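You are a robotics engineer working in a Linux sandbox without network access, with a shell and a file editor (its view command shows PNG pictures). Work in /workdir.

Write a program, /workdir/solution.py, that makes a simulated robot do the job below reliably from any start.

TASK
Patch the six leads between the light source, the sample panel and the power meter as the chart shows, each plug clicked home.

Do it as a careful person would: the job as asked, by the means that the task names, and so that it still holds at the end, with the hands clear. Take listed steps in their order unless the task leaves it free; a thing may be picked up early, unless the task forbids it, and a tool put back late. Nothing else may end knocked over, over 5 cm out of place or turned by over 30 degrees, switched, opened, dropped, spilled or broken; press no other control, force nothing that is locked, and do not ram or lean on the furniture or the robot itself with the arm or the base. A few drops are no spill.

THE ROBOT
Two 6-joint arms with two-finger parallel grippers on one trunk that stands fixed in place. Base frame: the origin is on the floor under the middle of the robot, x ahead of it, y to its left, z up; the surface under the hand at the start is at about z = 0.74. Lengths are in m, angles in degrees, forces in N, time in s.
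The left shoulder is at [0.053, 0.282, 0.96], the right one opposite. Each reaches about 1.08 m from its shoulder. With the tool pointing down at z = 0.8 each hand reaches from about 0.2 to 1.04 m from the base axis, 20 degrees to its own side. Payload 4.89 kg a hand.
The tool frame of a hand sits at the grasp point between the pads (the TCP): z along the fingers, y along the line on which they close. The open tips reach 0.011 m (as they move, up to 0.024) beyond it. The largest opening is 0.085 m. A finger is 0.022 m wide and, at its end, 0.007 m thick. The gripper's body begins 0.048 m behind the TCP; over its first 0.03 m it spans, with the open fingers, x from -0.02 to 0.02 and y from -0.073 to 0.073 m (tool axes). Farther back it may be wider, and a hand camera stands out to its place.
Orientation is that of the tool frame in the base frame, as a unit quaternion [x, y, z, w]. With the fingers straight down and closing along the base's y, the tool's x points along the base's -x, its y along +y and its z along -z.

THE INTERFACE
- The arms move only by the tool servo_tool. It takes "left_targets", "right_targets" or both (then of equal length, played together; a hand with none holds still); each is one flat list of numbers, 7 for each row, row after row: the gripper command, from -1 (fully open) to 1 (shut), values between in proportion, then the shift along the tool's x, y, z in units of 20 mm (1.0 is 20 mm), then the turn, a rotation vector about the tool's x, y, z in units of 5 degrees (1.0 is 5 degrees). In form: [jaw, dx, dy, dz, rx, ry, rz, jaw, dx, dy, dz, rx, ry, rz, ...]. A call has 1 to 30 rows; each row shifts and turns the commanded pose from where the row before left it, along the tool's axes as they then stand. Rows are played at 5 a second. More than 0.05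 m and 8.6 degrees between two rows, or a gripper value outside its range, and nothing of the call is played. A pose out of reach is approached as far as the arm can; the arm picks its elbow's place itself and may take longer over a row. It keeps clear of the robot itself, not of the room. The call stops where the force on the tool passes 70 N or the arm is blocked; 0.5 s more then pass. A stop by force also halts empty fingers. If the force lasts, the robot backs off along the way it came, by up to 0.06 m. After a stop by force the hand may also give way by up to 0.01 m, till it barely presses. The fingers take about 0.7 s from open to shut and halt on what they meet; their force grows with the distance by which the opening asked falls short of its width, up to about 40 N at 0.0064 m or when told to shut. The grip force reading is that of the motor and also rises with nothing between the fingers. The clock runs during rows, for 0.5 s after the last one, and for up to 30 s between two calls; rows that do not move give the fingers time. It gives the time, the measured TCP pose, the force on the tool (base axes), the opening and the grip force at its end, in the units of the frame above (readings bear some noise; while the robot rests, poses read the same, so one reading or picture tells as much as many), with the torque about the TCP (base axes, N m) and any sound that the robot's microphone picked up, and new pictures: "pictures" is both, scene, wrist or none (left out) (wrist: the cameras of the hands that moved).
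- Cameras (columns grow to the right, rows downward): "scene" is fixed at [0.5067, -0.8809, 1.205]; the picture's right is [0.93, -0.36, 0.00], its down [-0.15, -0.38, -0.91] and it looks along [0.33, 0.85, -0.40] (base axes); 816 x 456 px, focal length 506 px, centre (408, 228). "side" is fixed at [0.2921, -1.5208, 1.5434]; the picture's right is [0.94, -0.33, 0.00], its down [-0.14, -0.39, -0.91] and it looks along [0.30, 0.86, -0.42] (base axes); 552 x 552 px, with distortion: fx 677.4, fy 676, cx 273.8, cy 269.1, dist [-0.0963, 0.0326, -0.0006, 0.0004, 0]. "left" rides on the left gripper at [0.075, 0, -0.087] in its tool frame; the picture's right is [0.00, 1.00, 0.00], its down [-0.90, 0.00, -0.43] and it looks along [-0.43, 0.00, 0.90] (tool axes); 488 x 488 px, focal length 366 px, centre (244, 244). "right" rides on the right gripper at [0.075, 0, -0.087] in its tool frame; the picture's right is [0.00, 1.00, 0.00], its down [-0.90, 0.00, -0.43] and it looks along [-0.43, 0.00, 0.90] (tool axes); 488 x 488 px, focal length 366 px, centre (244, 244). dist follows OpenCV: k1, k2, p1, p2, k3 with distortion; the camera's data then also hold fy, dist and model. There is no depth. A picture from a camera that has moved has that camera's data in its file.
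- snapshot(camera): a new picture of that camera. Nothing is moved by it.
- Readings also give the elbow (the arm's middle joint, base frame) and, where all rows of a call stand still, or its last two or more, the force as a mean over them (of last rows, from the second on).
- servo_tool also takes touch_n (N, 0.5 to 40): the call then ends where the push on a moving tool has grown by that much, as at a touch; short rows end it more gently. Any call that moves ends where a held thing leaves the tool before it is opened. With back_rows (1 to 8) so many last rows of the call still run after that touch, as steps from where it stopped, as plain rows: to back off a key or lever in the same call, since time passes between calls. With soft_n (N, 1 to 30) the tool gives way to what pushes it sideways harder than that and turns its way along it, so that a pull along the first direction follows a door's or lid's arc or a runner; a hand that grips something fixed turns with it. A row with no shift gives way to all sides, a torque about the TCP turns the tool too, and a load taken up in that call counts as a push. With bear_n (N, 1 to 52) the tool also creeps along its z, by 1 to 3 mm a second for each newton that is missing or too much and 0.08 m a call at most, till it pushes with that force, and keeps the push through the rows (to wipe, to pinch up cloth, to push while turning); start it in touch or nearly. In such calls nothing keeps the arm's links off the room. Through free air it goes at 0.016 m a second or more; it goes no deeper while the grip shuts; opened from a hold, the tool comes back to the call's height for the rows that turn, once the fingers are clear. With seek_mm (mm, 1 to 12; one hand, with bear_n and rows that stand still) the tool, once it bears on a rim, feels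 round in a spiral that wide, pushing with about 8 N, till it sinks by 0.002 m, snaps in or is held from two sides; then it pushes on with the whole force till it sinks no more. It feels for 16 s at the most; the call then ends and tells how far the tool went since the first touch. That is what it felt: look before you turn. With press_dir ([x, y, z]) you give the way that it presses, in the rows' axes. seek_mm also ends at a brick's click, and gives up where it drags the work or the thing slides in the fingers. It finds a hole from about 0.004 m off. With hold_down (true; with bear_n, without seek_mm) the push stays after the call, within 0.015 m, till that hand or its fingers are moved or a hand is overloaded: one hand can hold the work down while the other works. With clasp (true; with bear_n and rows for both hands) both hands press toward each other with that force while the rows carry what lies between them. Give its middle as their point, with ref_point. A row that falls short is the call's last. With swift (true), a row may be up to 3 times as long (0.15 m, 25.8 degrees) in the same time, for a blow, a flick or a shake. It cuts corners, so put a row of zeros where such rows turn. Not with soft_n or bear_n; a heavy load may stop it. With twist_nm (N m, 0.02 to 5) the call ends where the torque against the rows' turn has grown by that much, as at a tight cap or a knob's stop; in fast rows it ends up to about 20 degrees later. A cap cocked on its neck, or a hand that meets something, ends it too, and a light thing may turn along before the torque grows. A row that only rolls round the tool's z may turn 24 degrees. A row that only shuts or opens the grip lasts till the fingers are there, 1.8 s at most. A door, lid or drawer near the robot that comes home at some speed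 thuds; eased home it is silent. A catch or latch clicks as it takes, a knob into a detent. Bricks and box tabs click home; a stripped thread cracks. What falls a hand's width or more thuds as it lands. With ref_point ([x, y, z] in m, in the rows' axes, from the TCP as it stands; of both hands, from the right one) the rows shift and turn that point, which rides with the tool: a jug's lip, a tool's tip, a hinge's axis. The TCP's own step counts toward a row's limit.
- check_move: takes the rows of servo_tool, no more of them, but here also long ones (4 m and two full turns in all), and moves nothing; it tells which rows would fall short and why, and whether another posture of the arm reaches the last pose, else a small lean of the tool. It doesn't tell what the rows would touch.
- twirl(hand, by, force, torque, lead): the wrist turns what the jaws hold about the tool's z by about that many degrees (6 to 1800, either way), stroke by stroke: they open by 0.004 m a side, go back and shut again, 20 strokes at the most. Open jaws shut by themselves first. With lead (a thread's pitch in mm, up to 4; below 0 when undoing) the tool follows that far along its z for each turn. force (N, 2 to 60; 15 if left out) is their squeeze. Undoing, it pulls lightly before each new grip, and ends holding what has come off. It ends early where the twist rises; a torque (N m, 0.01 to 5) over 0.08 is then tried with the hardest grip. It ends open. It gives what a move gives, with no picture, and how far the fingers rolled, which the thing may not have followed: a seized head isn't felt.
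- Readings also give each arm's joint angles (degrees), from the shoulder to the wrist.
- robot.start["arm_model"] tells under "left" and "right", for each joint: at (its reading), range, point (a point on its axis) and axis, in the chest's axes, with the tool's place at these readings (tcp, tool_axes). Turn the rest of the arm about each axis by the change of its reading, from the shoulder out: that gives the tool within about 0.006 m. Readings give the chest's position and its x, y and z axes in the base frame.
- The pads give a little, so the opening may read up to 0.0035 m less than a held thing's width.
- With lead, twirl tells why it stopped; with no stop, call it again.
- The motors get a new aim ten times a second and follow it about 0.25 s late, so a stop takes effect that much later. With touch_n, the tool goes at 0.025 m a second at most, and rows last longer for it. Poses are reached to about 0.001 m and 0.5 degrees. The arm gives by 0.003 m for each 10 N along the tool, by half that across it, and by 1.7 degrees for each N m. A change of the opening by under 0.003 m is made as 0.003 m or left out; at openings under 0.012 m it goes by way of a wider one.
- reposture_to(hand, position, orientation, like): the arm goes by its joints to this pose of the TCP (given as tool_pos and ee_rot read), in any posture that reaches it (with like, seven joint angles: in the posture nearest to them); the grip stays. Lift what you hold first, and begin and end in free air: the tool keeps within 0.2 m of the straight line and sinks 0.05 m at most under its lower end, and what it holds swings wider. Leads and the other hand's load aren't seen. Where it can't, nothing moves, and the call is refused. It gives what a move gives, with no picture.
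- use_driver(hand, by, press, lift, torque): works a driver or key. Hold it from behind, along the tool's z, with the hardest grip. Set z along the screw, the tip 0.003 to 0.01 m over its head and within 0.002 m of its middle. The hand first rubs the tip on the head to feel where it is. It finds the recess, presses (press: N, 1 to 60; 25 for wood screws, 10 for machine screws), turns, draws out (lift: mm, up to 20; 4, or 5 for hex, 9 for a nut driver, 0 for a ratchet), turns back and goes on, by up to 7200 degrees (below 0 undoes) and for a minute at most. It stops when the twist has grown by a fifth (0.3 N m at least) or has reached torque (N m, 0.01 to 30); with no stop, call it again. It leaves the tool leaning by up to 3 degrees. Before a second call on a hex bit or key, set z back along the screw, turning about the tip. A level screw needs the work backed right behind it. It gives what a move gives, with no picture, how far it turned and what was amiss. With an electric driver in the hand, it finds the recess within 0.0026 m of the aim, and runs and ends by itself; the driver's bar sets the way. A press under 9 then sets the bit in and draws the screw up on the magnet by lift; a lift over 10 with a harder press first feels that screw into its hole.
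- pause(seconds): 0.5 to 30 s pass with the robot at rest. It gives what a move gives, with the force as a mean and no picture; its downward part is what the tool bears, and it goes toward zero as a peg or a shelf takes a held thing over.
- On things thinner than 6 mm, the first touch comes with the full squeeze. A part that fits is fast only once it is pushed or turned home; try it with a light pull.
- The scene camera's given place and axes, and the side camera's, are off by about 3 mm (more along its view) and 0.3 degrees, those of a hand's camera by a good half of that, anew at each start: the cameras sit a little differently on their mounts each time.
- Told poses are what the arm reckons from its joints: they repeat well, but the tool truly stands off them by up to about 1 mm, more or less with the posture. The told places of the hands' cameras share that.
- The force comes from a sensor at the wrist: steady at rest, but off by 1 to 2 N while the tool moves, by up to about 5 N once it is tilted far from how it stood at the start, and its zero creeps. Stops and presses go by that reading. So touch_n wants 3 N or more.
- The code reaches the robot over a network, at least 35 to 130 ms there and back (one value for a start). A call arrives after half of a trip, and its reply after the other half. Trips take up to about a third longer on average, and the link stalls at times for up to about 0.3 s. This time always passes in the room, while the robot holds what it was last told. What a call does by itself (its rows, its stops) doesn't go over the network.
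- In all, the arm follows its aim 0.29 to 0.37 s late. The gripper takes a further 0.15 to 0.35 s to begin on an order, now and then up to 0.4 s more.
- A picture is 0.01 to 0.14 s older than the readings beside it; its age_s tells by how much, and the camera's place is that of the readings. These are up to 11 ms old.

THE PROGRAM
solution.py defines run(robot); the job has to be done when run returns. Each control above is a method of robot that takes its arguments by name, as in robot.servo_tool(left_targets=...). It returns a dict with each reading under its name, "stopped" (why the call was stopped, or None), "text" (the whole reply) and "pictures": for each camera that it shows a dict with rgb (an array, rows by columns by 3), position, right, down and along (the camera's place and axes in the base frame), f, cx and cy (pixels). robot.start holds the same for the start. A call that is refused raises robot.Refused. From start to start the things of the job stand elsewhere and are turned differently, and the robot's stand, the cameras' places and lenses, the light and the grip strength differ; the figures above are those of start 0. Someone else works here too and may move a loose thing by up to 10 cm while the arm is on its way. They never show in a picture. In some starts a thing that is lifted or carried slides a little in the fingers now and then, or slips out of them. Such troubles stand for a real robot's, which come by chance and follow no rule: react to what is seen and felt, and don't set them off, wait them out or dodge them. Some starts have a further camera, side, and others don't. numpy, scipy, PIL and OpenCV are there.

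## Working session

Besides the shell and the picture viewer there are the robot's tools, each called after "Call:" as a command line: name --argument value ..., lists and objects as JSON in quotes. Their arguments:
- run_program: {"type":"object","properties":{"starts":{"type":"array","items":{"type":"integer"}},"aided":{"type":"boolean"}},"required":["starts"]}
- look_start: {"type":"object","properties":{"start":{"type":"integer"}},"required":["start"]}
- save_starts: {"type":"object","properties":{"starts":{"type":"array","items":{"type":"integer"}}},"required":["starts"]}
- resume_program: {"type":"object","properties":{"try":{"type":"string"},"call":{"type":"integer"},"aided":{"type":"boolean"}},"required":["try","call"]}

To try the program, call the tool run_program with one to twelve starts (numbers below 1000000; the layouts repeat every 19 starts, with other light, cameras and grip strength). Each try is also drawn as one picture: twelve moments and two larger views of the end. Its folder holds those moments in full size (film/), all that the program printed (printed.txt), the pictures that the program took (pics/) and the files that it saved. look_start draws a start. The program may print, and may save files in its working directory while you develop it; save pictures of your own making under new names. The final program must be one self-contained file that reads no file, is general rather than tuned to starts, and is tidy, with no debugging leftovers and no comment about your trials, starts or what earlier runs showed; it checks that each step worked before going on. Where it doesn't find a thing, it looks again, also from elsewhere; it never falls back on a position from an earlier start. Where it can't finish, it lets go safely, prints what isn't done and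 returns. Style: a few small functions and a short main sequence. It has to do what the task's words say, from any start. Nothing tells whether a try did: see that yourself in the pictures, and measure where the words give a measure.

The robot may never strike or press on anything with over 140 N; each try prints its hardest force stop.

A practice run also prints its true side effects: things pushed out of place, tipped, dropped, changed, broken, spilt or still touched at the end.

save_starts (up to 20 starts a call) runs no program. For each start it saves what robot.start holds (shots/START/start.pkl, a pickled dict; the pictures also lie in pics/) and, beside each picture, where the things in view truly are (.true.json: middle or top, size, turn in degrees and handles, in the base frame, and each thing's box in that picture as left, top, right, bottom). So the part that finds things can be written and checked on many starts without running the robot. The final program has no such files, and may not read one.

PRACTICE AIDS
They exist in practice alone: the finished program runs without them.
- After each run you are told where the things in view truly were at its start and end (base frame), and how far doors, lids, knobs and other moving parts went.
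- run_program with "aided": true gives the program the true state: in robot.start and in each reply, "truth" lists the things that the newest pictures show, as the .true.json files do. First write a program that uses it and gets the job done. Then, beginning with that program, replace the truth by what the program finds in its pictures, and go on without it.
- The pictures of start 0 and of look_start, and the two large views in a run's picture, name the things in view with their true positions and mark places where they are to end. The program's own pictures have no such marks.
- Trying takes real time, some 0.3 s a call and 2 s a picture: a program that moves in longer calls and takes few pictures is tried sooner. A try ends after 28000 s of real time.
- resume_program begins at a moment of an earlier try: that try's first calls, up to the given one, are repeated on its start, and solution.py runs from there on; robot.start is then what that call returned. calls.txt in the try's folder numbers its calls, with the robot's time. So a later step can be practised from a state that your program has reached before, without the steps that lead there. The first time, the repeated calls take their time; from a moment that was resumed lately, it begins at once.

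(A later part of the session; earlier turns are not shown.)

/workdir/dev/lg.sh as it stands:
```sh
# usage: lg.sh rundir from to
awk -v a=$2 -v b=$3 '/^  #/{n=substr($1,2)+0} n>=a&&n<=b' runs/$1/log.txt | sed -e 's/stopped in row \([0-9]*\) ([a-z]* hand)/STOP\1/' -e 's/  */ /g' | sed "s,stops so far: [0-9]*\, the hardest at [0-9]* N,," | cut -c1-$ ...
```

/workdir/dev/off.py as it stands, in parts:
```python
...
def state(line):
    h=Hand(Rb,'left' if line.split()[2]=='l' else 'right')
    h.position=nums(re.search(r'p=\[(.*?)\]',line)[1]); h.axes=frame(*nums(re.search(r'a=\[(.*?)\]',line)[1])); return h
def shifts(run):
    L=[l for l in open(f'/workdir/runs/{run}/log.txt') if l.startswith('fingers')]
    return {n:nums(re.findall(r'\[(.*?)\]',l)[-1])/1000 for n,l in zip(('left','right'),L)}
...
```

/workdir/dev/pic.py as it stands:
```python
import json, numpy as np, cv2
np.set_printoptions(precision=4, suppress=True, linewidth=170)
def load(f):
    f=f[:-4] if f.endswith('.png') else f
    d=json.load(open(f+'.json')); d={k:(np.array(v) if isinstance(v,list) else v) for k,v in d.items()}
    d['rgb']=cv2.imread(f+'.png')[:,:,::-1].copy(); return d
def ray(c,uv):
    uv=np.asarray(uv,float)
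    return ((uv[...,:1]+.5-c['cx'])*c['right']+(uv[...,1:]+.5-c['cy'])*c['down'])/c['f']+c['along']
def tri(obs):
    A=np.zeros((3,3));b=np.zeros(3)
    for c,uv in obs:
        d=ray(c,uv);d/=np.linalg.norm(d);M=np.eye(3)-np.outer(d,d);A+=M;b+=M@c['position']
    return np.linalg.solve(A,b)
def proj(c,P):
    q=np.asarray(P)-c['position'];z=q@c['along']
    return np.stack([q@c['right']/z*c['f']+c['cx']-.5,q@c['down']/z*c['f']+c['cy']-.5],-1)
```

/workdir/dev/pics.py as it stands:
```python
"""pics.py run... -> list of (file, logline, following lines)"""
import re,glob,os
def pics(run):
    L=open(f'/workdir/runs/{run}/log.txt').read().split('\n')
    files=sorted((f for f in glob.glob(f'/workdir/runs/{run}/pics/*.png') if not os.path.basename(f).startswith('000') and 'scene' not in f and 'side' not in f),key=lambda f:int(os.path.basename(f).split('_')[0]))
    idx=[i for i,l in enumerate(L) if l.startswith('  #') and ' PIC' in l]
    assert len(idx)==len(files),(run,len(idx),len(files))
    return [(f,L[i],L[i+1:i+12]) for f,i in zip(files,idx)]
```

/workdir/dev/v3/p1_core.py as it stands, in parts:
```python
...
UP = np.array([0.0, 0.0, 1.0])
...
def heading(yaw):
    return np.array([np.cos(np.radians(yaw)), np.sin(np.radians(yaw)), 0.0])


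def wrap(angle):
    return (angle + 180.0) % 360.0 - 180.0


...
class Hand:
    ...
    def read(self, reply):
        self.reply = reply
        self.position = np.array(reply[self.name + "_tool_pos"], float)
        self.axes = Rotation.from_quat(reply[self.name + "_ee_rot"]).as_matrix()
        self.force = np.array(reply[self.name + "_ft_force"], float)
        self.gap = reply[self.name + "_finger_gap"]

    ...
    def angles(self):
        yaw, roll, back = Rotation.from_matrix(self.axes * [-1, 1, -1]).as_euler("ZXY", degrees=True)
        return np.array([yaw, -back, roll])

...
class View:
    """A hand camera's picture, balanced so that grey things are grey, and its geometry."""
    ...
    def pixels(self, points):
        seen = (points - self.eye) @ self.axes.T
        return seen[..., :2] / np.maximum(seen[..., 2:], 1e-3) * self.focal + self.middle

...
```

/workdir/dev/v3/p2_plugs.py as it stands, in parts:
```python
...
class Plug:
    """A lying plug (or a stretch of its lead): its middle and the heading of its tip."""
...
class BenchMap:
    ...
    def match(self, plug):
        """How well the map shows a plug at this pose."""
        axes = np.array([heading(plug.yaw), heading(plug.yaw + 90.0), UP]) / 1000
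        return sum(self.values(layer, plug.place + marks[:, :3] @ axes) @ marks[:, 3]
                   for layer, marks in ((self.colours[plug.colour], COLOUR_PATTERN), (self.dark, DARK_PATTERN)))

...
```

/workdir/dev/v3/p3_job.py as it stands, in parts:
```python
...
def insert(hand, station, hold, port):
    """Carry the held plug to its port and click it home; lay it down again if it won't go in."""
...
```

View /workdir/dev/a.png

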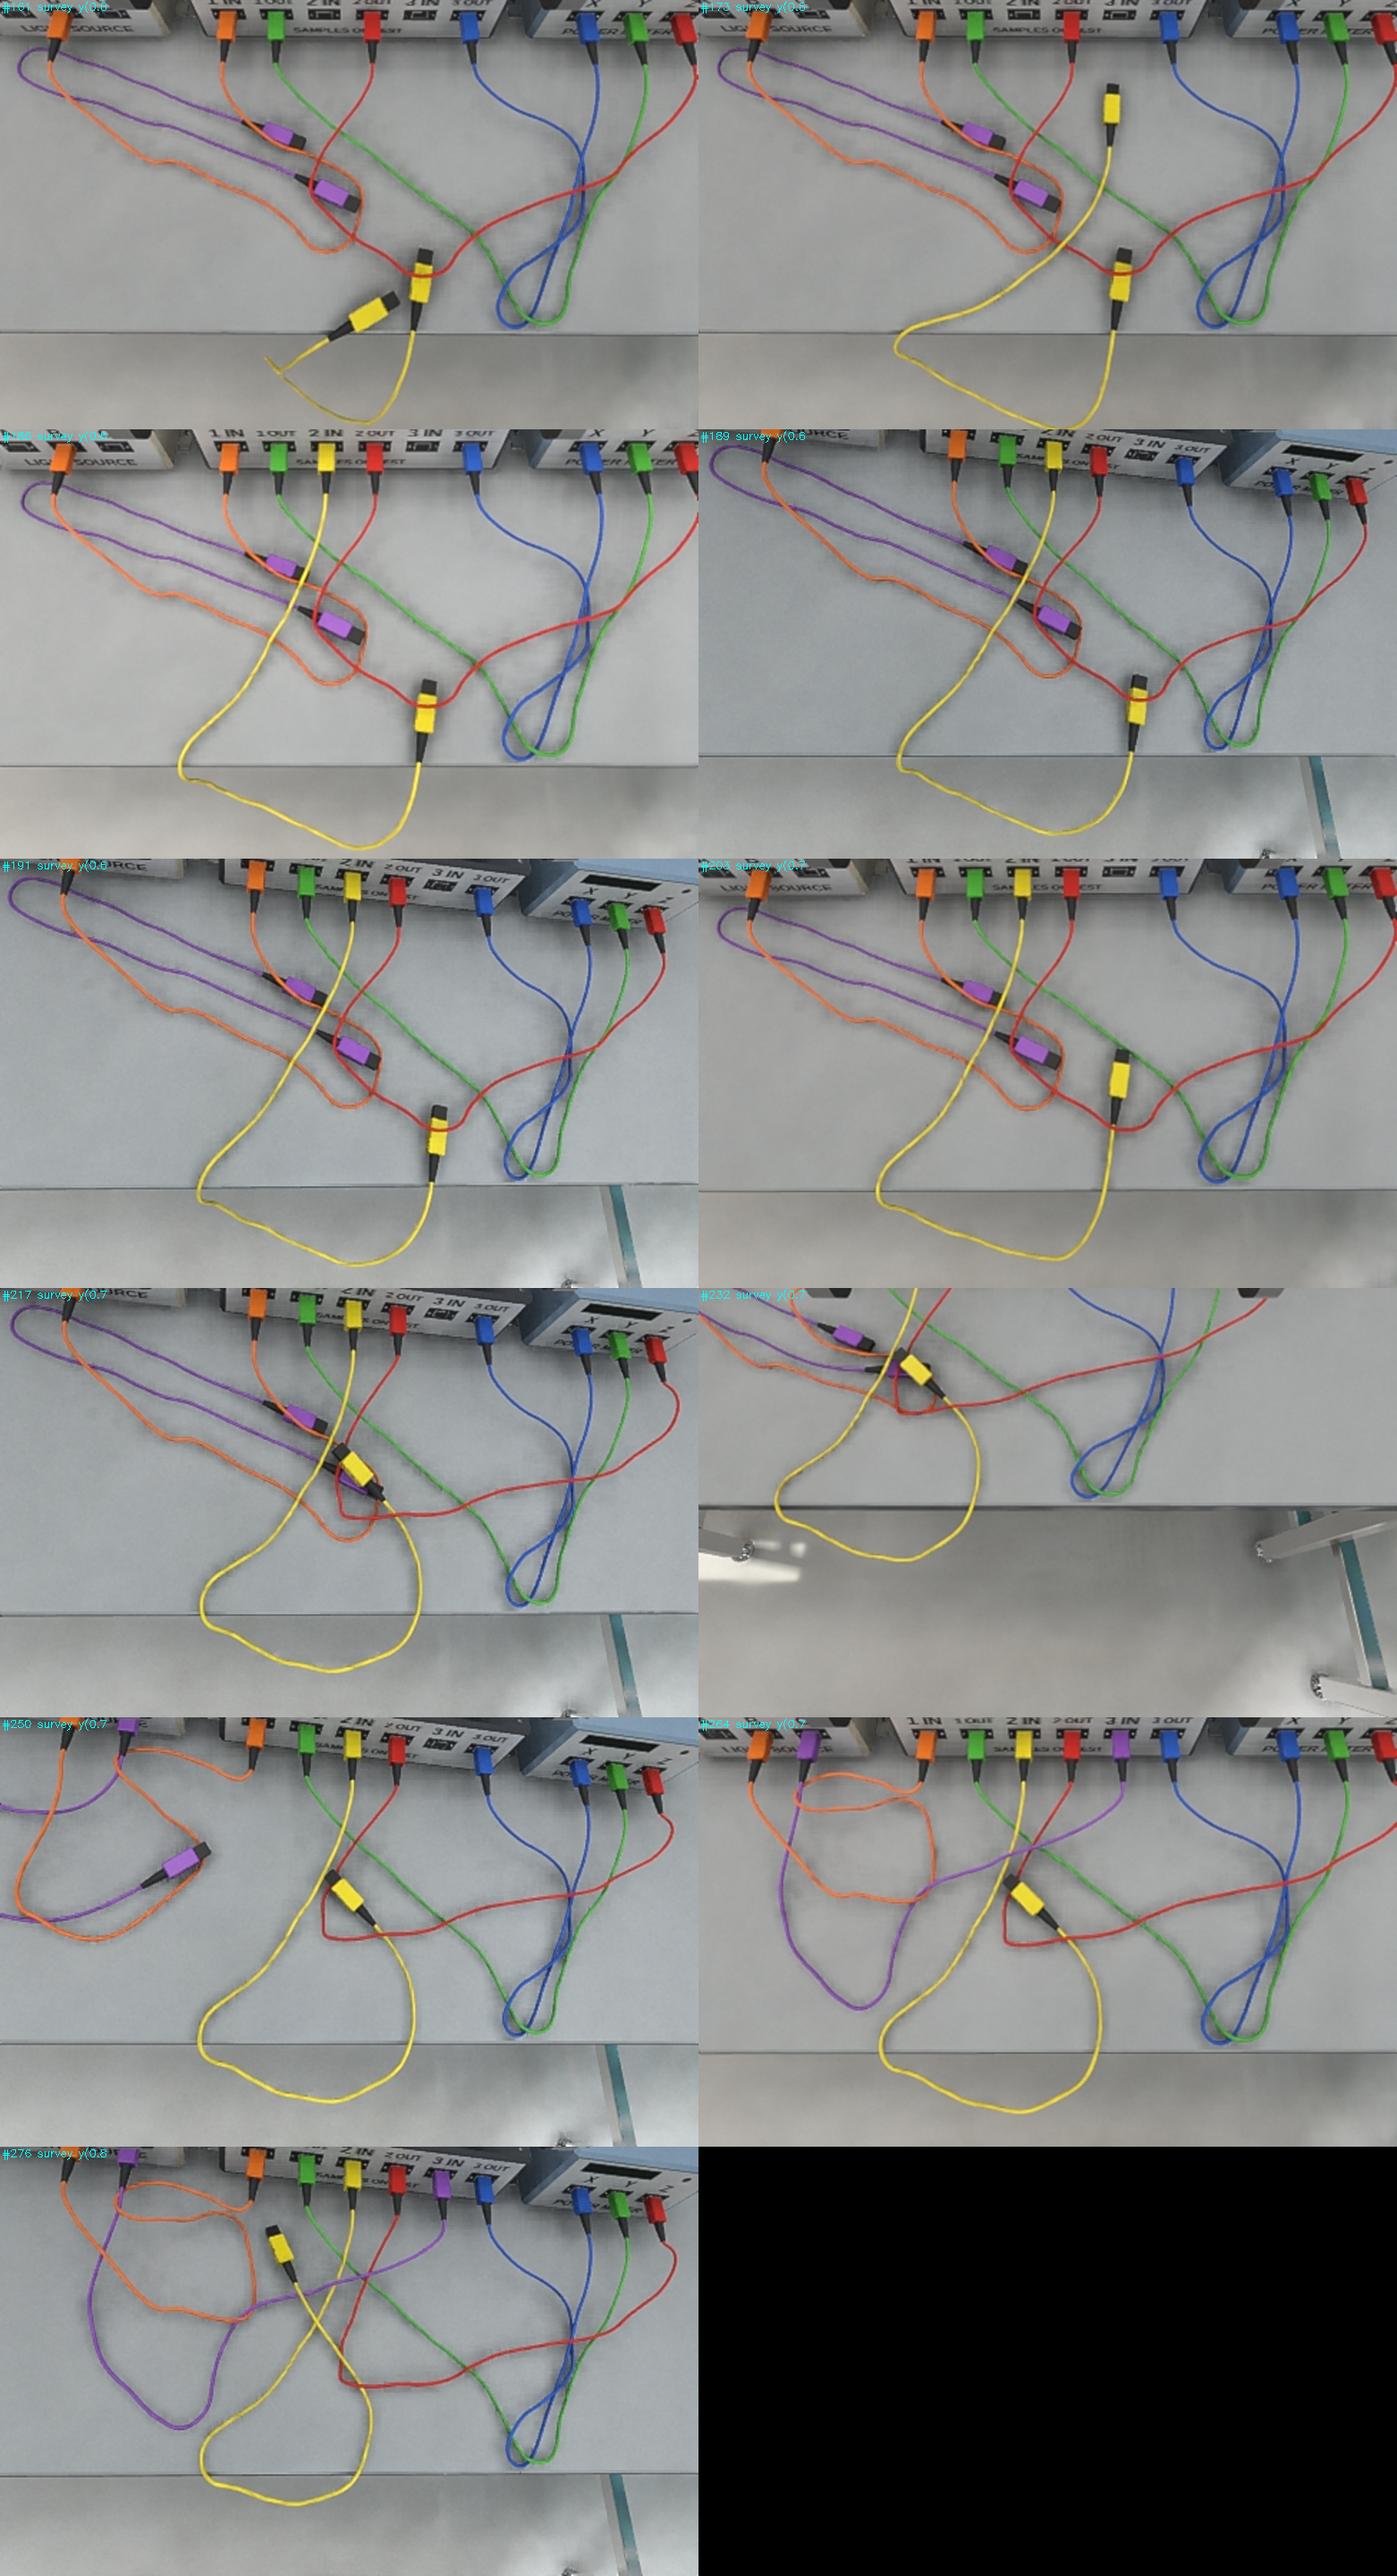

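```bash
cd /workdir; cat > dev/sheet4.py <<'EOF'
"""sheet4.py PATTERN KIND crop scale cols RUN... : for each job whose log text matches PATTERN, its pictures of these kinds"""
import sys,cv2,re,numpy as np
sys.path.insert(0,'/workdir/dev')
from pics import pics
pat,kinds,c,sc,cols=sys.argv[1],sys.argv[2].split(','),[int(v) for v in sys.argv[3].split(',')],float(sys.argv[4]),int(sys.argv[5])
T=[]
for run in sys.argv[6:]:
    jobs=open(f'/workdir/runs/{run}/log.txt').read().split('\nJOB')[1:]
    want=set()
    for j in jobs:
        j=j.split('\nsurvey')[0]
        if re.search(pat,' '.join(l for l in j.split('\n') if not l.startswith('  #'))): want|={int(n) for n in re.findall(r'\n  #(\d+)',j)}
    for f,l,nx in pics(run):
        n=int(l.split()[0][1:])
        if n in want and any(nx[0].startswith(k) for k in kinds):
            im=cv2.imread(f)[c[1]:c[3],c[0]:c[2]]
            im=cv2.resize(im,None,fx=sc,fy=sc,interpolation=cv2.INTER_AREA if sc<1 else cv2.INTER_CUBIC)[::-1,::-1].copy()
            cv2.putText(im,f'{run.split("start")[1]}#{n} '+nx[0][:5],(2,11),0,.42,(255,255,0),1); T.append(im)
h,w=T[0].shape[:2]; M=np.zeros((-(-len(T)//cols)*h,cols*w,3),np.uint8)
for k,i in enumerate(T): M[k//cols*h:k//cols*h+h,k%cols*w:k%cols*w+w]=i
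cv2.imwrite('/workdir/dev/a.png',M); print(len(T))
EOF
python3 dev/sheet4.py 'back out|foreign 0\.[1-9]|no hold' close,hold,no 154,100,334,400 1.1 8 $(ls runs | grep ^013)
```

```text
19
```

View /workdir/dev/a.png

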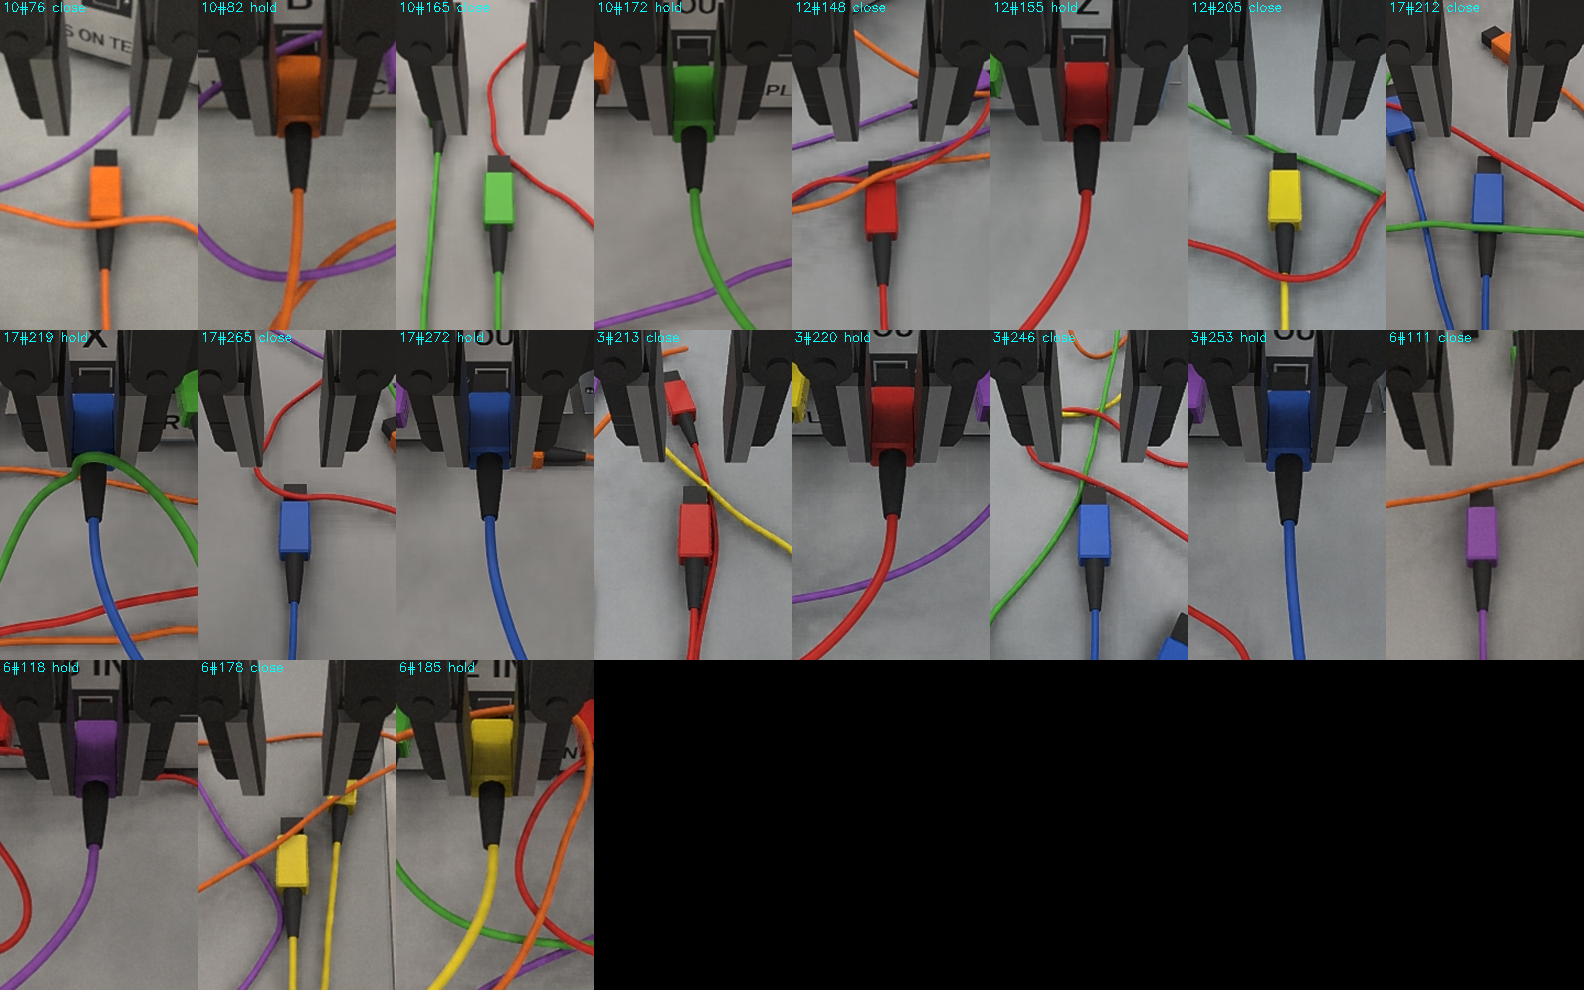

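```bash
cd /workdir; python3 dev/sheet4.py 'grasp -?0.0[23][14] -?(1[5-9]|2)' astride 164,170,324,370 1.2 8 $(ls runs | grep ^013); cp dev/a.png dev/b.png; python3 dev/sheet4.py 'touch [6-9]\.' close 154,100,334,400 1.3 6 $(ls runs | grep ^013); grep fingers runs/013_start{2,17,5}/log.txt; python3 -c "
import cv2,numpy as np
a,b=cv2.imread('dev/a.png'),cv2.imread('dev/b.png');w=max(a.shape[1],b.shape[1])
cv2.imwrite('dev/a.png',np.vstack([np.pad(i,((0,0),(0,w-i.shape[1]),(0,0))) for i in (b,a)]))"
```

```text
20
5
runs/013_start2/log.txt:fingers [297.9 298.2] 116.5 371.1 [ 0.7879 -0.5953 -0.0737]
runs/013_start2/log.txt:fingers [295.3 294.9] 118.8 369.1 [-1.7801  0.4335 -0.597 ]
runs/013_start17/log.txt:fingers [296.4 297. ] 116.4 370.1 [-0.8724  0.5425 -0.1158]
runs/013_start17/log.txt:fingers [296.5 296.6] 124.3 373.0 [-2.3358  0.5852 -0.3331]
runs/013_start5/log.txt:fingers [300.  300.1] 112.9 367.0 [2.9208 0.1946 1.2525]
runs/013_start5/log.txt:fingers [298.9 298.5] 118.2 371.5 [-0.9252 -1.1521 -0.5891]
```

View /workdir/dev/a.png

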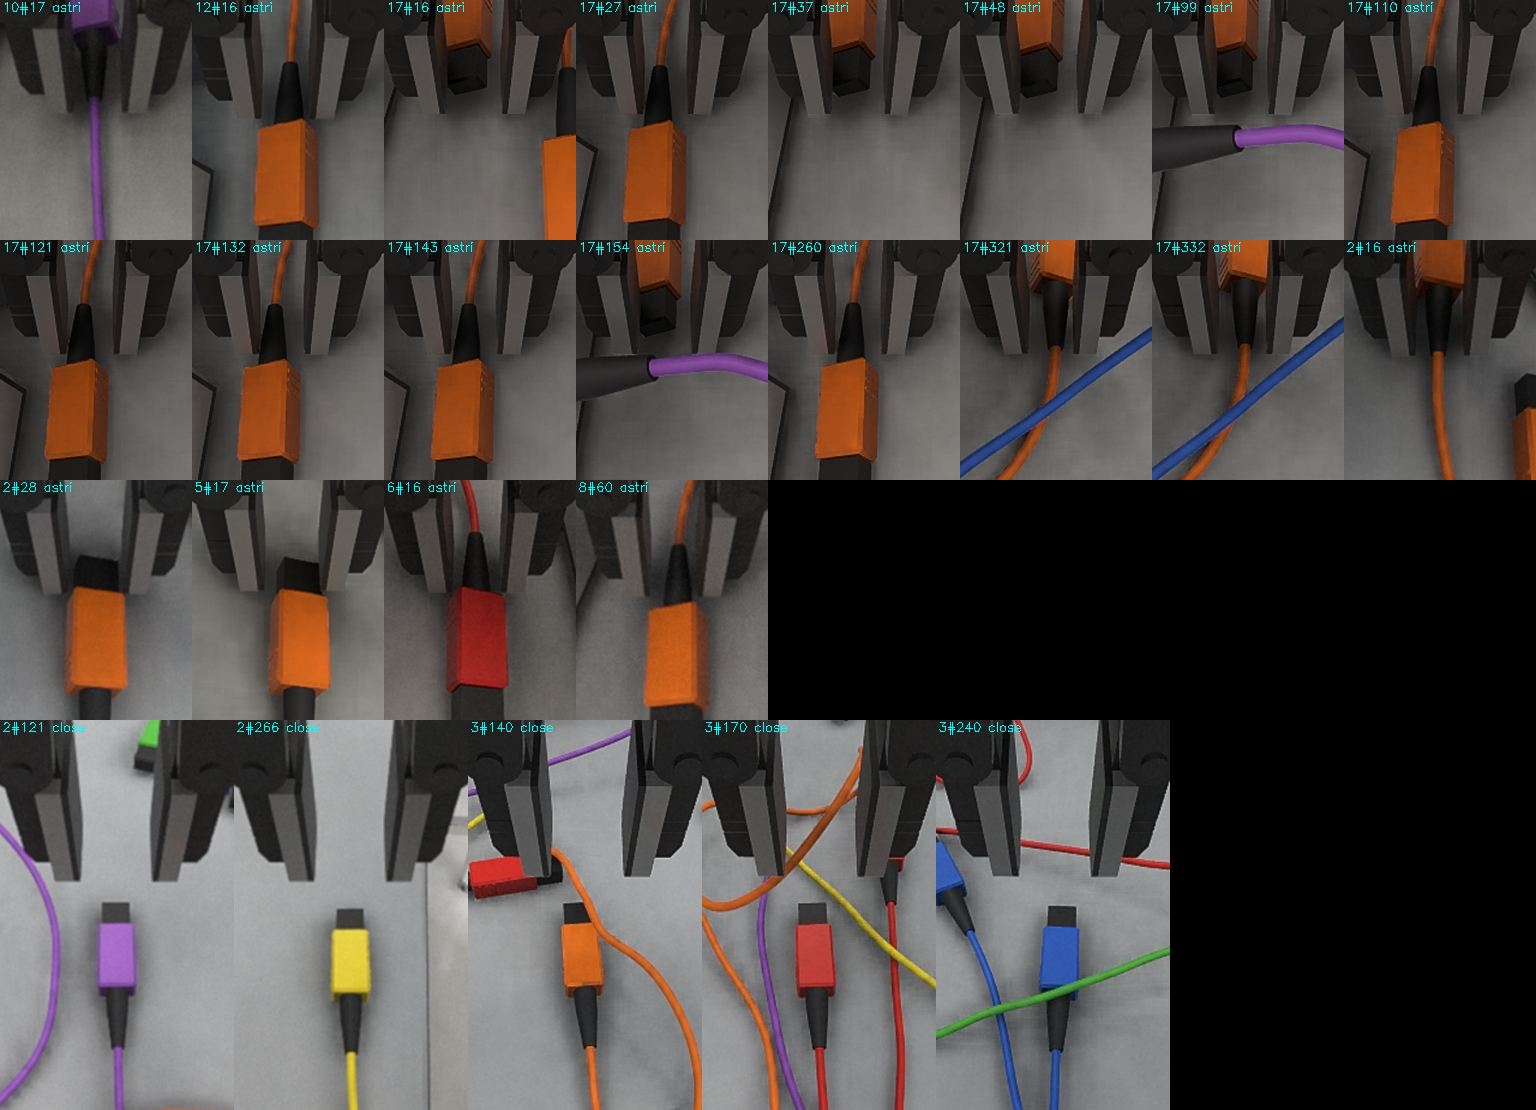

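```bash
cd /workdir; cat dev/off.py; cat dev/pics.py; python3 - <<'EOF'
import json,glob
f=sorted(glob.glob('/workdir/shots/17/pics/*.true.json')); print(f); print(open(f[0]).read()[:700])
print(open(sorted(glob.glob('/workdir/runs/013_start17/pics/*.json'))[8]).read())
EOF
```

```text
import sys, glob, pickle, json, time, os, re
sys.path.insert(0,'/workdir/dev')
from pic import load
from pics import pics
os.chdir('/tmp'); exec(open('/workdir/solution.py').read()); os.chdir('/workdir')
def LOGV(*a): print(*a)
class Rb: start=pickle.load(open('/workdir/shots/0/start.pkl','rb'))
def nums(s): return np.array([float(x) for x in s.replace(',',' ').split()])
def state(line):
    h=Hand(Rb,'left' if line.split()[2]=='l' else 'right')
    h.position=nums(re.search(r'p=\[(.*?)\]',line)[1]); h.axes=frame(*nums(re.search(r'a=\[(.*?)\]',line)[1])); return h
def shifts(run):
    L=[l for l in open(f'/workdir/runs/{run}/log.txt') if l.startswith('fingers')]
    return {n:nums(re.findall(r'\[(.*?)\]',l)[-1])/1000 for n,l in zip(('left','right'),L)}
def views(run):
    S=shifts(run)
    for f,l,nx in pics(run):
        h=state(l); yield f,h,View(load(f),S[h.name]),nx
"""pics.py run... -> list of (file, logline, following lines)"""
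import re,glob,os
def pics(run):
    L=open(f'/workdir/runs/{run}/log.txt').read().split('\n')
    files=sorted((f for f in glob.glob(f'/workdir/runs/{run}/pics/*.png') if not os.path.basename(f).startswith('000') and 'scene' not in f and 'side' not in f),key=lambda f:int(os.path.basename(f).split('_')[0]))
    idx=[i for i,l in enumerate(L) if l.startswith('  #') and ' PIC' in l]
    assert len(idx)==len(files),(run,len(idx),len(files))
    return [(f,L[i],L[i+1:i+12]) for f,i in zip(files,idx)]
['/workdir/shots/17/pics/000_left.true.json', '/workdir/shots/17/pics/000_right.true.json', '/workdir/shots/17/pics/000_scene.true.json', '/workdir/shots/17/pics/000_side.true.json']
{"time_s": 0.0, "things": [{"name": "yellow test lead", "centre": [0.679, 0.129, 0.742], "corners": [[0.677, -0.044, 0.745], [0.677, -0.044, 0.745], [0.686, 0.261, 0.742], [0.662, 0.26, 0.742]], "top_z": 0.745, "box": [100, 247, 370, 288]}, {"name": "yellow test plug", "centre": [0.679, -0.072, 0.745], "size": [0.014, 0.011, 0.062], "yaw": -176.0, "tilt": 90, "foot_top_z": [0.74, 0.751], "box": [45, 260, 101, 276]}, {"name": "yellow test plug", "centre": [0.707, -0.005, 0.745], "size": [0.014, 0.011, 0.062], "yaw": -176.0, "tilt": 90, "foot_top_z": [0.74, 0.751], "box": [108, 281, 162, 296]}, {"name": "orange test lead", "centre": [0.847, -0.418, 0.742], "corners": [[0.845, -0.544, 0.741], [
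{"position": [0.6472, -0.2697, 0.9585], "right": [0.0001, 1.0, 0.0016], "down": [0.492, -0.0015, 0.8706], "along": [0.8706, 0.0007, -0.492], "f": 366.2, "cx": 244.0, "cy": 244.0, "age_s": 0.097}
```

```bash
cd /workdir; cat > dev/t16.py <<'EOF'
exec(open('/workdir/dev/off.py').read())
for run in sys.argv[1:]:
    s=int(run.split('start')[1])%19; T={}
    for f in glob.glob(f'shots/{s}/pics/*.true.json'):
        for t in json.load(open(f))['things']:
            if 'plug' in t['name']: T[tuple(t['centre'])]=(t['name'].split()[0],t['yaw']+90)
    out=[]
    for f,l,nx in pics(run):
        m=re.match(r'close \((.*?),(.*?),(.*?),',nx[0])
        if not m: continue
        p=np.array([float(m[1]),float(m[2]),.745]); yaw=float(m[3]); h=state(l)
        for c,(col,ty) in T.items():
            d=p-c
            if np.linalg.norm(d)<.007 and abs(wrap(ty-yaw))<4:
                out.append(f"{h.name[0]} {col[:3]} yaw{h.angles[0]:.0f} r{h.angles[2]:.0f} side {1000*d@heading(h.angles[0]+90):.1f} al {1000*d@heading(yaw):.1f} dy {wrap(yaw-ty):.1f}")
    print(run); print('  '+'\n  '.join(out[:9]))
EOF
python3 dev/t16.py $(ls runs | grep ^013)
```

```text
013_start10
  l pur yaw-75 r18 side -1.0 al -1.3 dy -0.1
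  r ora yaw71 r0 side 1.7 al 0.8 dy 0.2
  r gre yaw76 r0 side 2.4 al 1.3 dy -2.1
  l yel yaw-89 r0 side -1.2 al -1.1 dy 1.4
013_start12
  r ora yaw-86 r24 side 0.6 al 2.1 dy 1.6
  r gre yaw70 r0 side 0.1 al -1.0 dy 0.3
  r gre yaw70 r0 side 1.6 al 2.1 dy 1.1
  r red yaw-65 r-0 side 1.4 al 0.1 dy -0.5
  r pur yaw-109 r-0 side 2.6 al -0.7 dy 1.6
013_start17
  r ora yaw-75 r24 side -2.9 al 2.0 dy 1.7
  r ora yaw-80 r24 side -5.0 al 1.1 dy -3.0
  r pur yaw-61 r3 side -2.0 al -0.5 dy 0.4
  l pur yaw-64 r3 side 0.3 al 0.5 dy -2.8
  r gre yaw71 r-0 side 0.9 al 0.5 dy -0.4
  r gre yaw71 r-0 side 0.8 al 0.1 dy -0.4
  r red yaw-106 r-0 side -1.6 al 1.0 dy -0.1
  r yel yaw-83 r0 side -5.8 al 2.1 dy 3.2
013_start2
  r ora yaw58 r-18 side -0.9 al 2.1 dy 0.9
  r ora yaw56 r-12 side -0.8 al 1.8 dy -2.6
  r pur yaw-97 r-0 side -2.1 al -1.8 dy -0.6
  r red yaw-91 r-0 side -1.7 al -1.3 dy 0.0
  r red yaw-88 r-0 side -4.3 al -3.2 dy 2.9
  r gre yaw75 r0 side -1.9 al 1.5 dy 0.4
  l yel yaw-98 r-0 side 2.1 al -0.2 dy -0.7
013_start3
  l yel yaw-48 r-0 side 1.1 al 1.2 dy 0.0
  r ora yaw80 r-15 side -0.1 al 2.6 dy -0.1
  r pur yaw-76 r3 side -1.6 al -1.1 dy 0.2
  r pur yaw-76 r18 side -2.2 al -1.0 dy -0.4
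  r gre yaw72 r0 side -0.1 al 1.8 dy -0.4
  r gre yaw72 r0 side -0.4 al 1.7 dy -0.3
013_start5
  l ora yaw62 r-18 side 3.1 al -1.2 dy 0.4
  l pur yaw-89 r12 side 0.7 al 3.0 dy -0.3
  r pur yaw-88 r0 side 2.1 al -1.4 dy 0.5
  l red yaw-84 r0 side 0.9 al 2.9 dy -0.4
  r red yaw-85 r-0 side 1.3 al -2.5 dy -0.8
  l yel yaw-94 r-0 side -2.0 al 3.5 dy 0.1
  l yel yaw-93 r-0 side 0.7 al 2.9 dy -0.2
013_start6
  r red yaw81 r-21 side -0.1 al 5.1 dy -1.0
  r pur yaw-90 r12 side 2.4 al 0.4 dy -0.7
  r ora yaw93 r-0 side -0.5 al -3.1 dy 0.1
  r gre yaw85 r-0 side -0.6 al -3.0 dy -0.4
  r gre yaw83 r0 side -0.7 al -3.0 dy -2.3
013_start8
  l yel yaw-47 r-0 side -0.8 al 0.7 dy -0.7
  l pur yaw-64 r6 side -1.4 al 0.8 dy -0.4
  r ora yaw-69 r24 side 1.1 al 0.0 dy 1.1
  r pur yaw-64 r3 side 1.5 al 1.4 dy -0.1
  r red yaw-63 r-0 side 1.1 al 2.2 dy -0.1
  r gre yaw65 r0 side -0.9 al -0.0 dy -0.4
```

```bash
cd /workdir; cat > dev/t17.py <<'EOF'
exec(open('/workdir/dev/off.py').read())
T=[]
def box(plug):
    ax=np.array([heading(plug.yaw),heading(plug.yaw+90),UP])
    return [plug.place+np.array([(a,b,z) for a,b in ((-.0105,-.007),(.018,-.007),(.018,.007),(-.0105,.007))])@ax for z in (.0055,-.0055)]
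for spec in sys.argv[1:]:
    run,n=spec.split(':'); n=int(n); V=[(int(l.split()[0][1:]),l,nx,f) for f,l,nx in pics(run)]
    k=[i for i,v in enumerate(V) if v[0]==n][0]
    m=re.match(r'close \((.*?),(.*?),(.*?),',V[k][2][0]); plug=Plug('x',np.array([float(m[1]),float(m[2]),.7455]),float(m[3]))
    for nn,l,nx,f in V[k:k+2]:
        h=state(l); v=View(load(f),shifts(run)[h.name]); sc=4
        im=cv2.resize(cv2.imread(f),None,fx=sc,fy=sc,interpolation=cv2.INTER_CUBIC); im=cv2.convertScaleAbs(im,alpha=1.5)
        for b,c in zip(box(plug),((255,255,255),(255,255,0))):
            cv2.polylines(im,[np.round((v.pixels(b)+.5)*sc).astype(np.int32)],True,c,1)
        tips=h.position+np.array([(x,y*float(re.search(r'g=([\d.]+)',l)[1])/2000,.0237) for y in (-1,1) for x in (-.011,.011)])@h.axes.T
        for p in v.pixels(tips): cv2.circle(im,tuple(np.round((p+.5)*sc).astype(int).tolist()),2,(0,0,255),-1)
        c=(v.pixels(plug.place)*sc).astype(int); y0=int(np.clip(c[1]-230,0,1400)); x0=int(np.clip(c[0]-190,0,1500))
        T.append(im[y0:y0+460,x0:x0+380][::-1,::-1])
cv2.imwrite('dev/a.png',np.vstack([np.hstack(T[i:i+4]) for i in range(0,len(T),4)]))
EOF
python3 dev/t17.py 013_start17:22 013_start12:11 013_start5:11 013_start17:11; sh dev/lg.sh 013_start2 121 124; sh dev/lg.sh 013_start2 266 269; sh dev/lg.sh 013_start3 170 173
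```

```text
 #121 t=239.0 l n=16 p=[ 0.73 -0.1118 0.8333] a=[-88.5 9.7 -0.1] f=[ 0.5 -0.9 0.1] g=18.6 PIC 
close (0.7330,-0.1147,-87.6,1.65,False)
grasp 0.0 -0.0
 #122 t=240.4 l n=3 p=[ 0.733 -0.1106 0.7853] a=[-87.4 10.3 0. ] f=[0.2 0. 0.8] g=18.6 
 #123 t=241.7 l n=1 p=[ 0.7328 -0.1104 0.7752] a=[-87.5 10.1 -0.1] f=[ 0.5 -1. 0.2] g=18.6 {'touch_n': 4} STOP1: TOUCH 
touch 9.9
 #124 t=243.2 l n=1 p=[ 0.7328 -0.1103 0.7754] a=[-87.5 10.1 -0.1] f=[ 0.4 -0.8 0.4] g=22.0 
 #266 t=523.2 l n=16 p=[ 0.6203 -0.0342 0.8358] a=[-85.3 10.1 -0.2] f=[-0.4 -0.6 1.3] g=18.6 PIC 
close (0.6233,-0.0371,-85.1,1.63,False)
grasp 0.0 -0.0
 #267 t=524.5 l n=3 p=[ 0.623 -0.0329 0.7857] a=[-85.5 10.2 -0.2] f=[-0.8 -0.4 0.8] g=18.6 
 #268 t=526.0 l n=1 p=[ 0.6228 -0.0329 0.7746] a=[-85. 9.7 -0. ] f=[-0.3 -0.6 -0.3] g=18.6 {'touch_n': 4} STOP1: TOUCH 
touch 9.3
 #269 t=527.4 l n=1 p=[ 0.6227 -0.0329 0.7748] a=[-85. 9.7 -0. ] f=[-0.4 -0.7 0. ] g=22.0 
 #170 t=357.0 r n=16 p=[ 0.7348 -0.0154 0.8348] a=[-90.4 10. -0.2] f=[ 1. -1.1 -0.4] g=19.2 PIC 
close (0.7344,-0.0178,-87.7,1.62,False)
grasp 0.0 -0.0
 #171 t=358.5 r n=3 p=[ 0.7345 -0.014 0.7853] a=[-87.9 10.2 0.3] f=[-0.9 -0.6 -0.2] g=19.2 
 #172 t=360.1 r n=1 p=[ 0.7348 -0.0138 0.7728] a=[-87.9 10.1 0.3] f=[-0.2 -0.6 -0.5] g=19.6 {'touch_n': 4} STOP1: TOUCH 
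touch 7.5
 #173 t=361.0 r n=1 p=[ 0.7348 -0.0137 0.7732] a=[-87.9 10.1 0.3] f=[-0.1 -0.5 -0.4] g=19.2 Traceback (most recent call last):
  File "/workdir/dev/t17.py", line 8, in <module>
    k=[i for i,v in enumerate(V) if v[0]==n][0]
      ~~~~~~~~~~~~~~~~~~~~~~~~~~~~~~~~~~~~~~^^^
IndexError: list index out of range
```

View /workdir/dev/a.png

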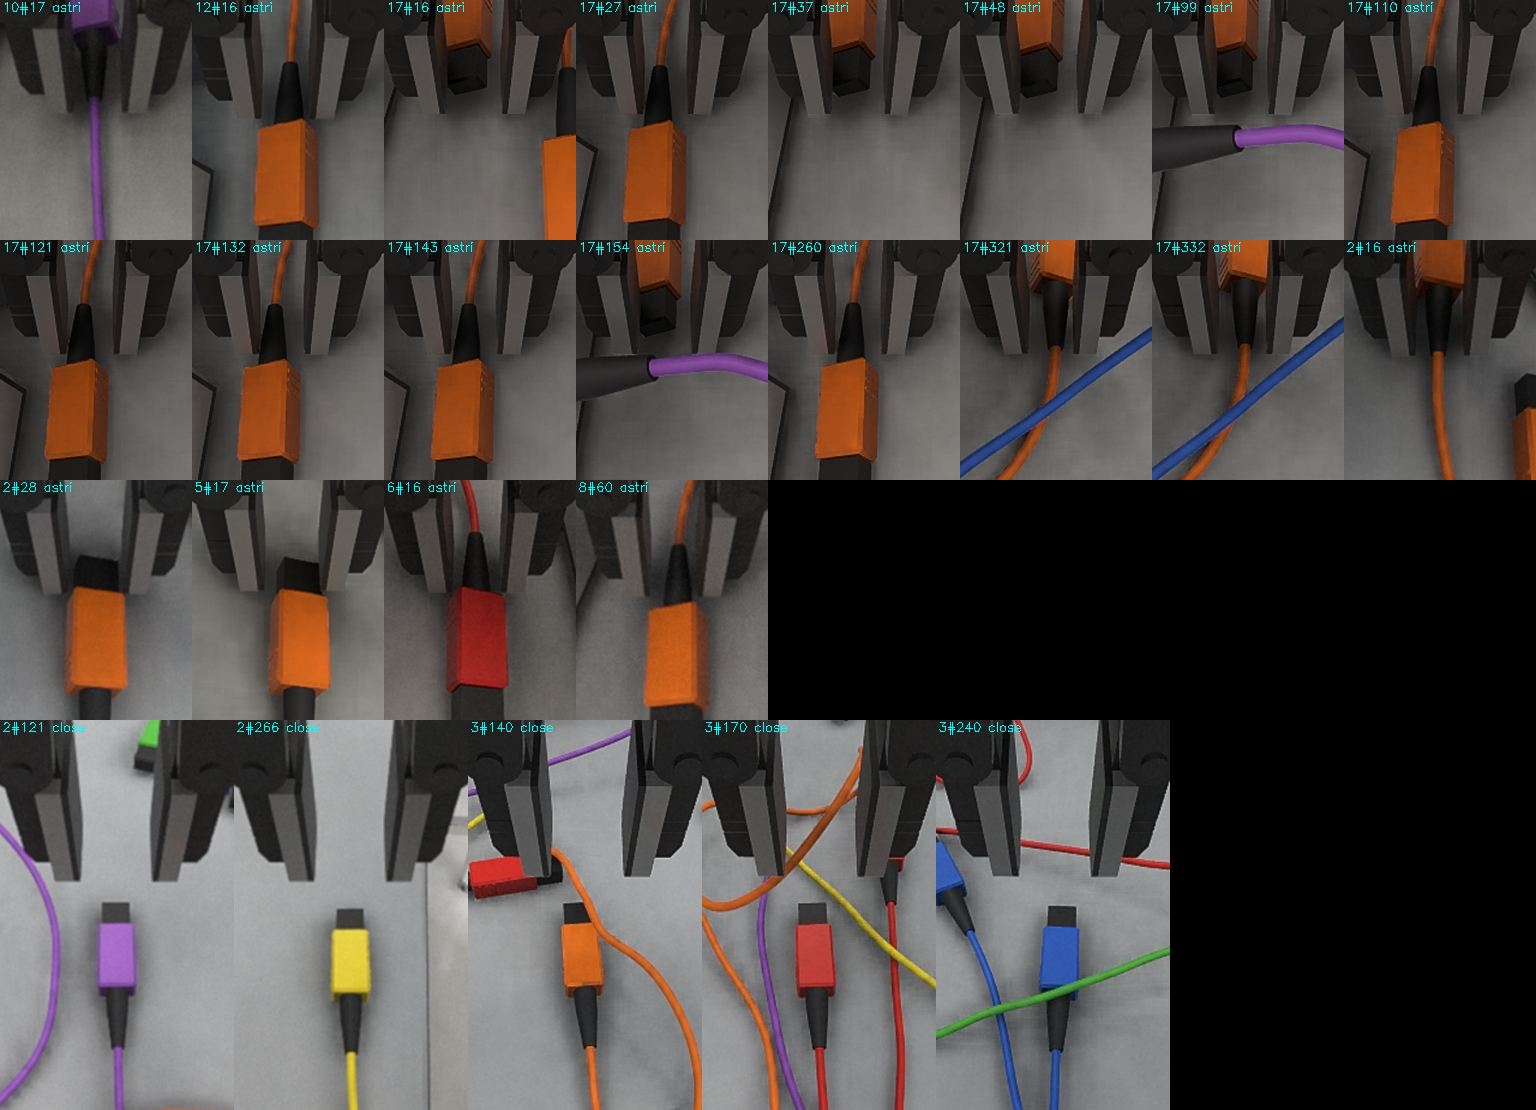

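```bash
cd /workdir; sed -i 's/if v\[0\]==n\]\[0\]/if v[0]>=n and v[2][0].startswith("close")][0]/' dev/t17.py; python3 dev/t17.py 013_start17:22 013_start12:11 013_start5:11 013_start17:11; python3 - <<'EOF'
exec(open('/workdir/dev/off.py').read())
for run in sorted(glob.glob('runs/013*')):
    run=run[5:]; seen={}
    for f,l,nx in pics(run):
        h=state(l)
        if h.name in seen: continue
        seen[h.name]=1; p=load(f); A=np.array([p[k] for k in ('right','down','along')])@h.axes
        N=np.array([[0,1,0],[-.9,0,-.43],[-.43,0,.9]]); N/=np.linalg.norm(N,axis=1)[:,None]
        print(run,h.name,((np.array(p['position'])-h.position)@h.axes*1000).round(1),Rotation.from_matrix(N@A.T).as_rotvec(degrees=True).round(2),p['f'],(shifts(run)[h.name]*1000).round(1))
EOF
```

```text
013_start10 left [ 74.4   1.4 -86.4] [ 0.18  0.05 -0.01] 366.2 [-1.   0.3  3.3]
013_start10 right [ 76.6   0.4 -88.7] [ 0.2   0.03 -0.06] 366.2 [-0.   0.4 -3.1]
013_start12 left [ 76.3  -0.8 -87.9] [ 0.03 -0.04 -0.04] 366.2 [0.3 1.  3.1]
013_start12 right [ 73.7  -0.7 -86.6] [ 0.11  0.06 -0.01] 366.2 [-0.2  1.   2.3]
013_start17 left [ 74.3   1.  -86.6] [0.06 0.01 0.01] 366.2 [-0.9  0.5 -0.1]
013_start17 right [ 76.2   0.1 -88.1] [-0.02  0.08  0.01] 366.2 [-2.3  0.6 -0.3]
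013_start2 left [ 73.7  -0.8 -86.2] [-0.05 -0.04 -0.02] 366.2 [ 0.8 -0.6 -0.1]
013_start2 right [ 75.1   1.5 -87.4] [-0.09  0.02 -0.05] 366.2 [-1.8  0.4 -0.6]
013_start3 left [ 74.1  -0.4 -86.1] [0.1  0.12 0.01] 366.2 [0.  0.5 1.3]
013_start3 right [ 75.6   1.5 -87.5] [ 0.01  0.   -0.02] 366.2 [-0.9 -0.5  3.3]
013_start5 left [ 75.5  -2.2 -87.2] [0.02 0.04 0.15] 366.2 [2.9 0.2 1.3]
013_start5 right [ 73.4   0.8 -86.4] [0.04 0.01 0.08] 366.2 [-0.9 -1.2 -0.6]
013_start6 left [ 76.4  -1.4 -88.4] [ 0.26  0.01 -0.  ] 366.2 [2.7 1.9 1.8]
013_start6 right [ 73.6  -0.6 -86.3] [ 0.06 -0.09  0.05] 366.2 [-0.  -1.1 -1.6]
013_start8 left [ 76.6  -0.8 -88.1] [ 0.11  0.07 -0.07] 366.2 [1.3 0.5 1.5]
013_start8 right [ 74.3  -1.1 -86.8] [ 0.1  -0.03 -0.13] 366.2 [1.5 0.9 0.1]
```

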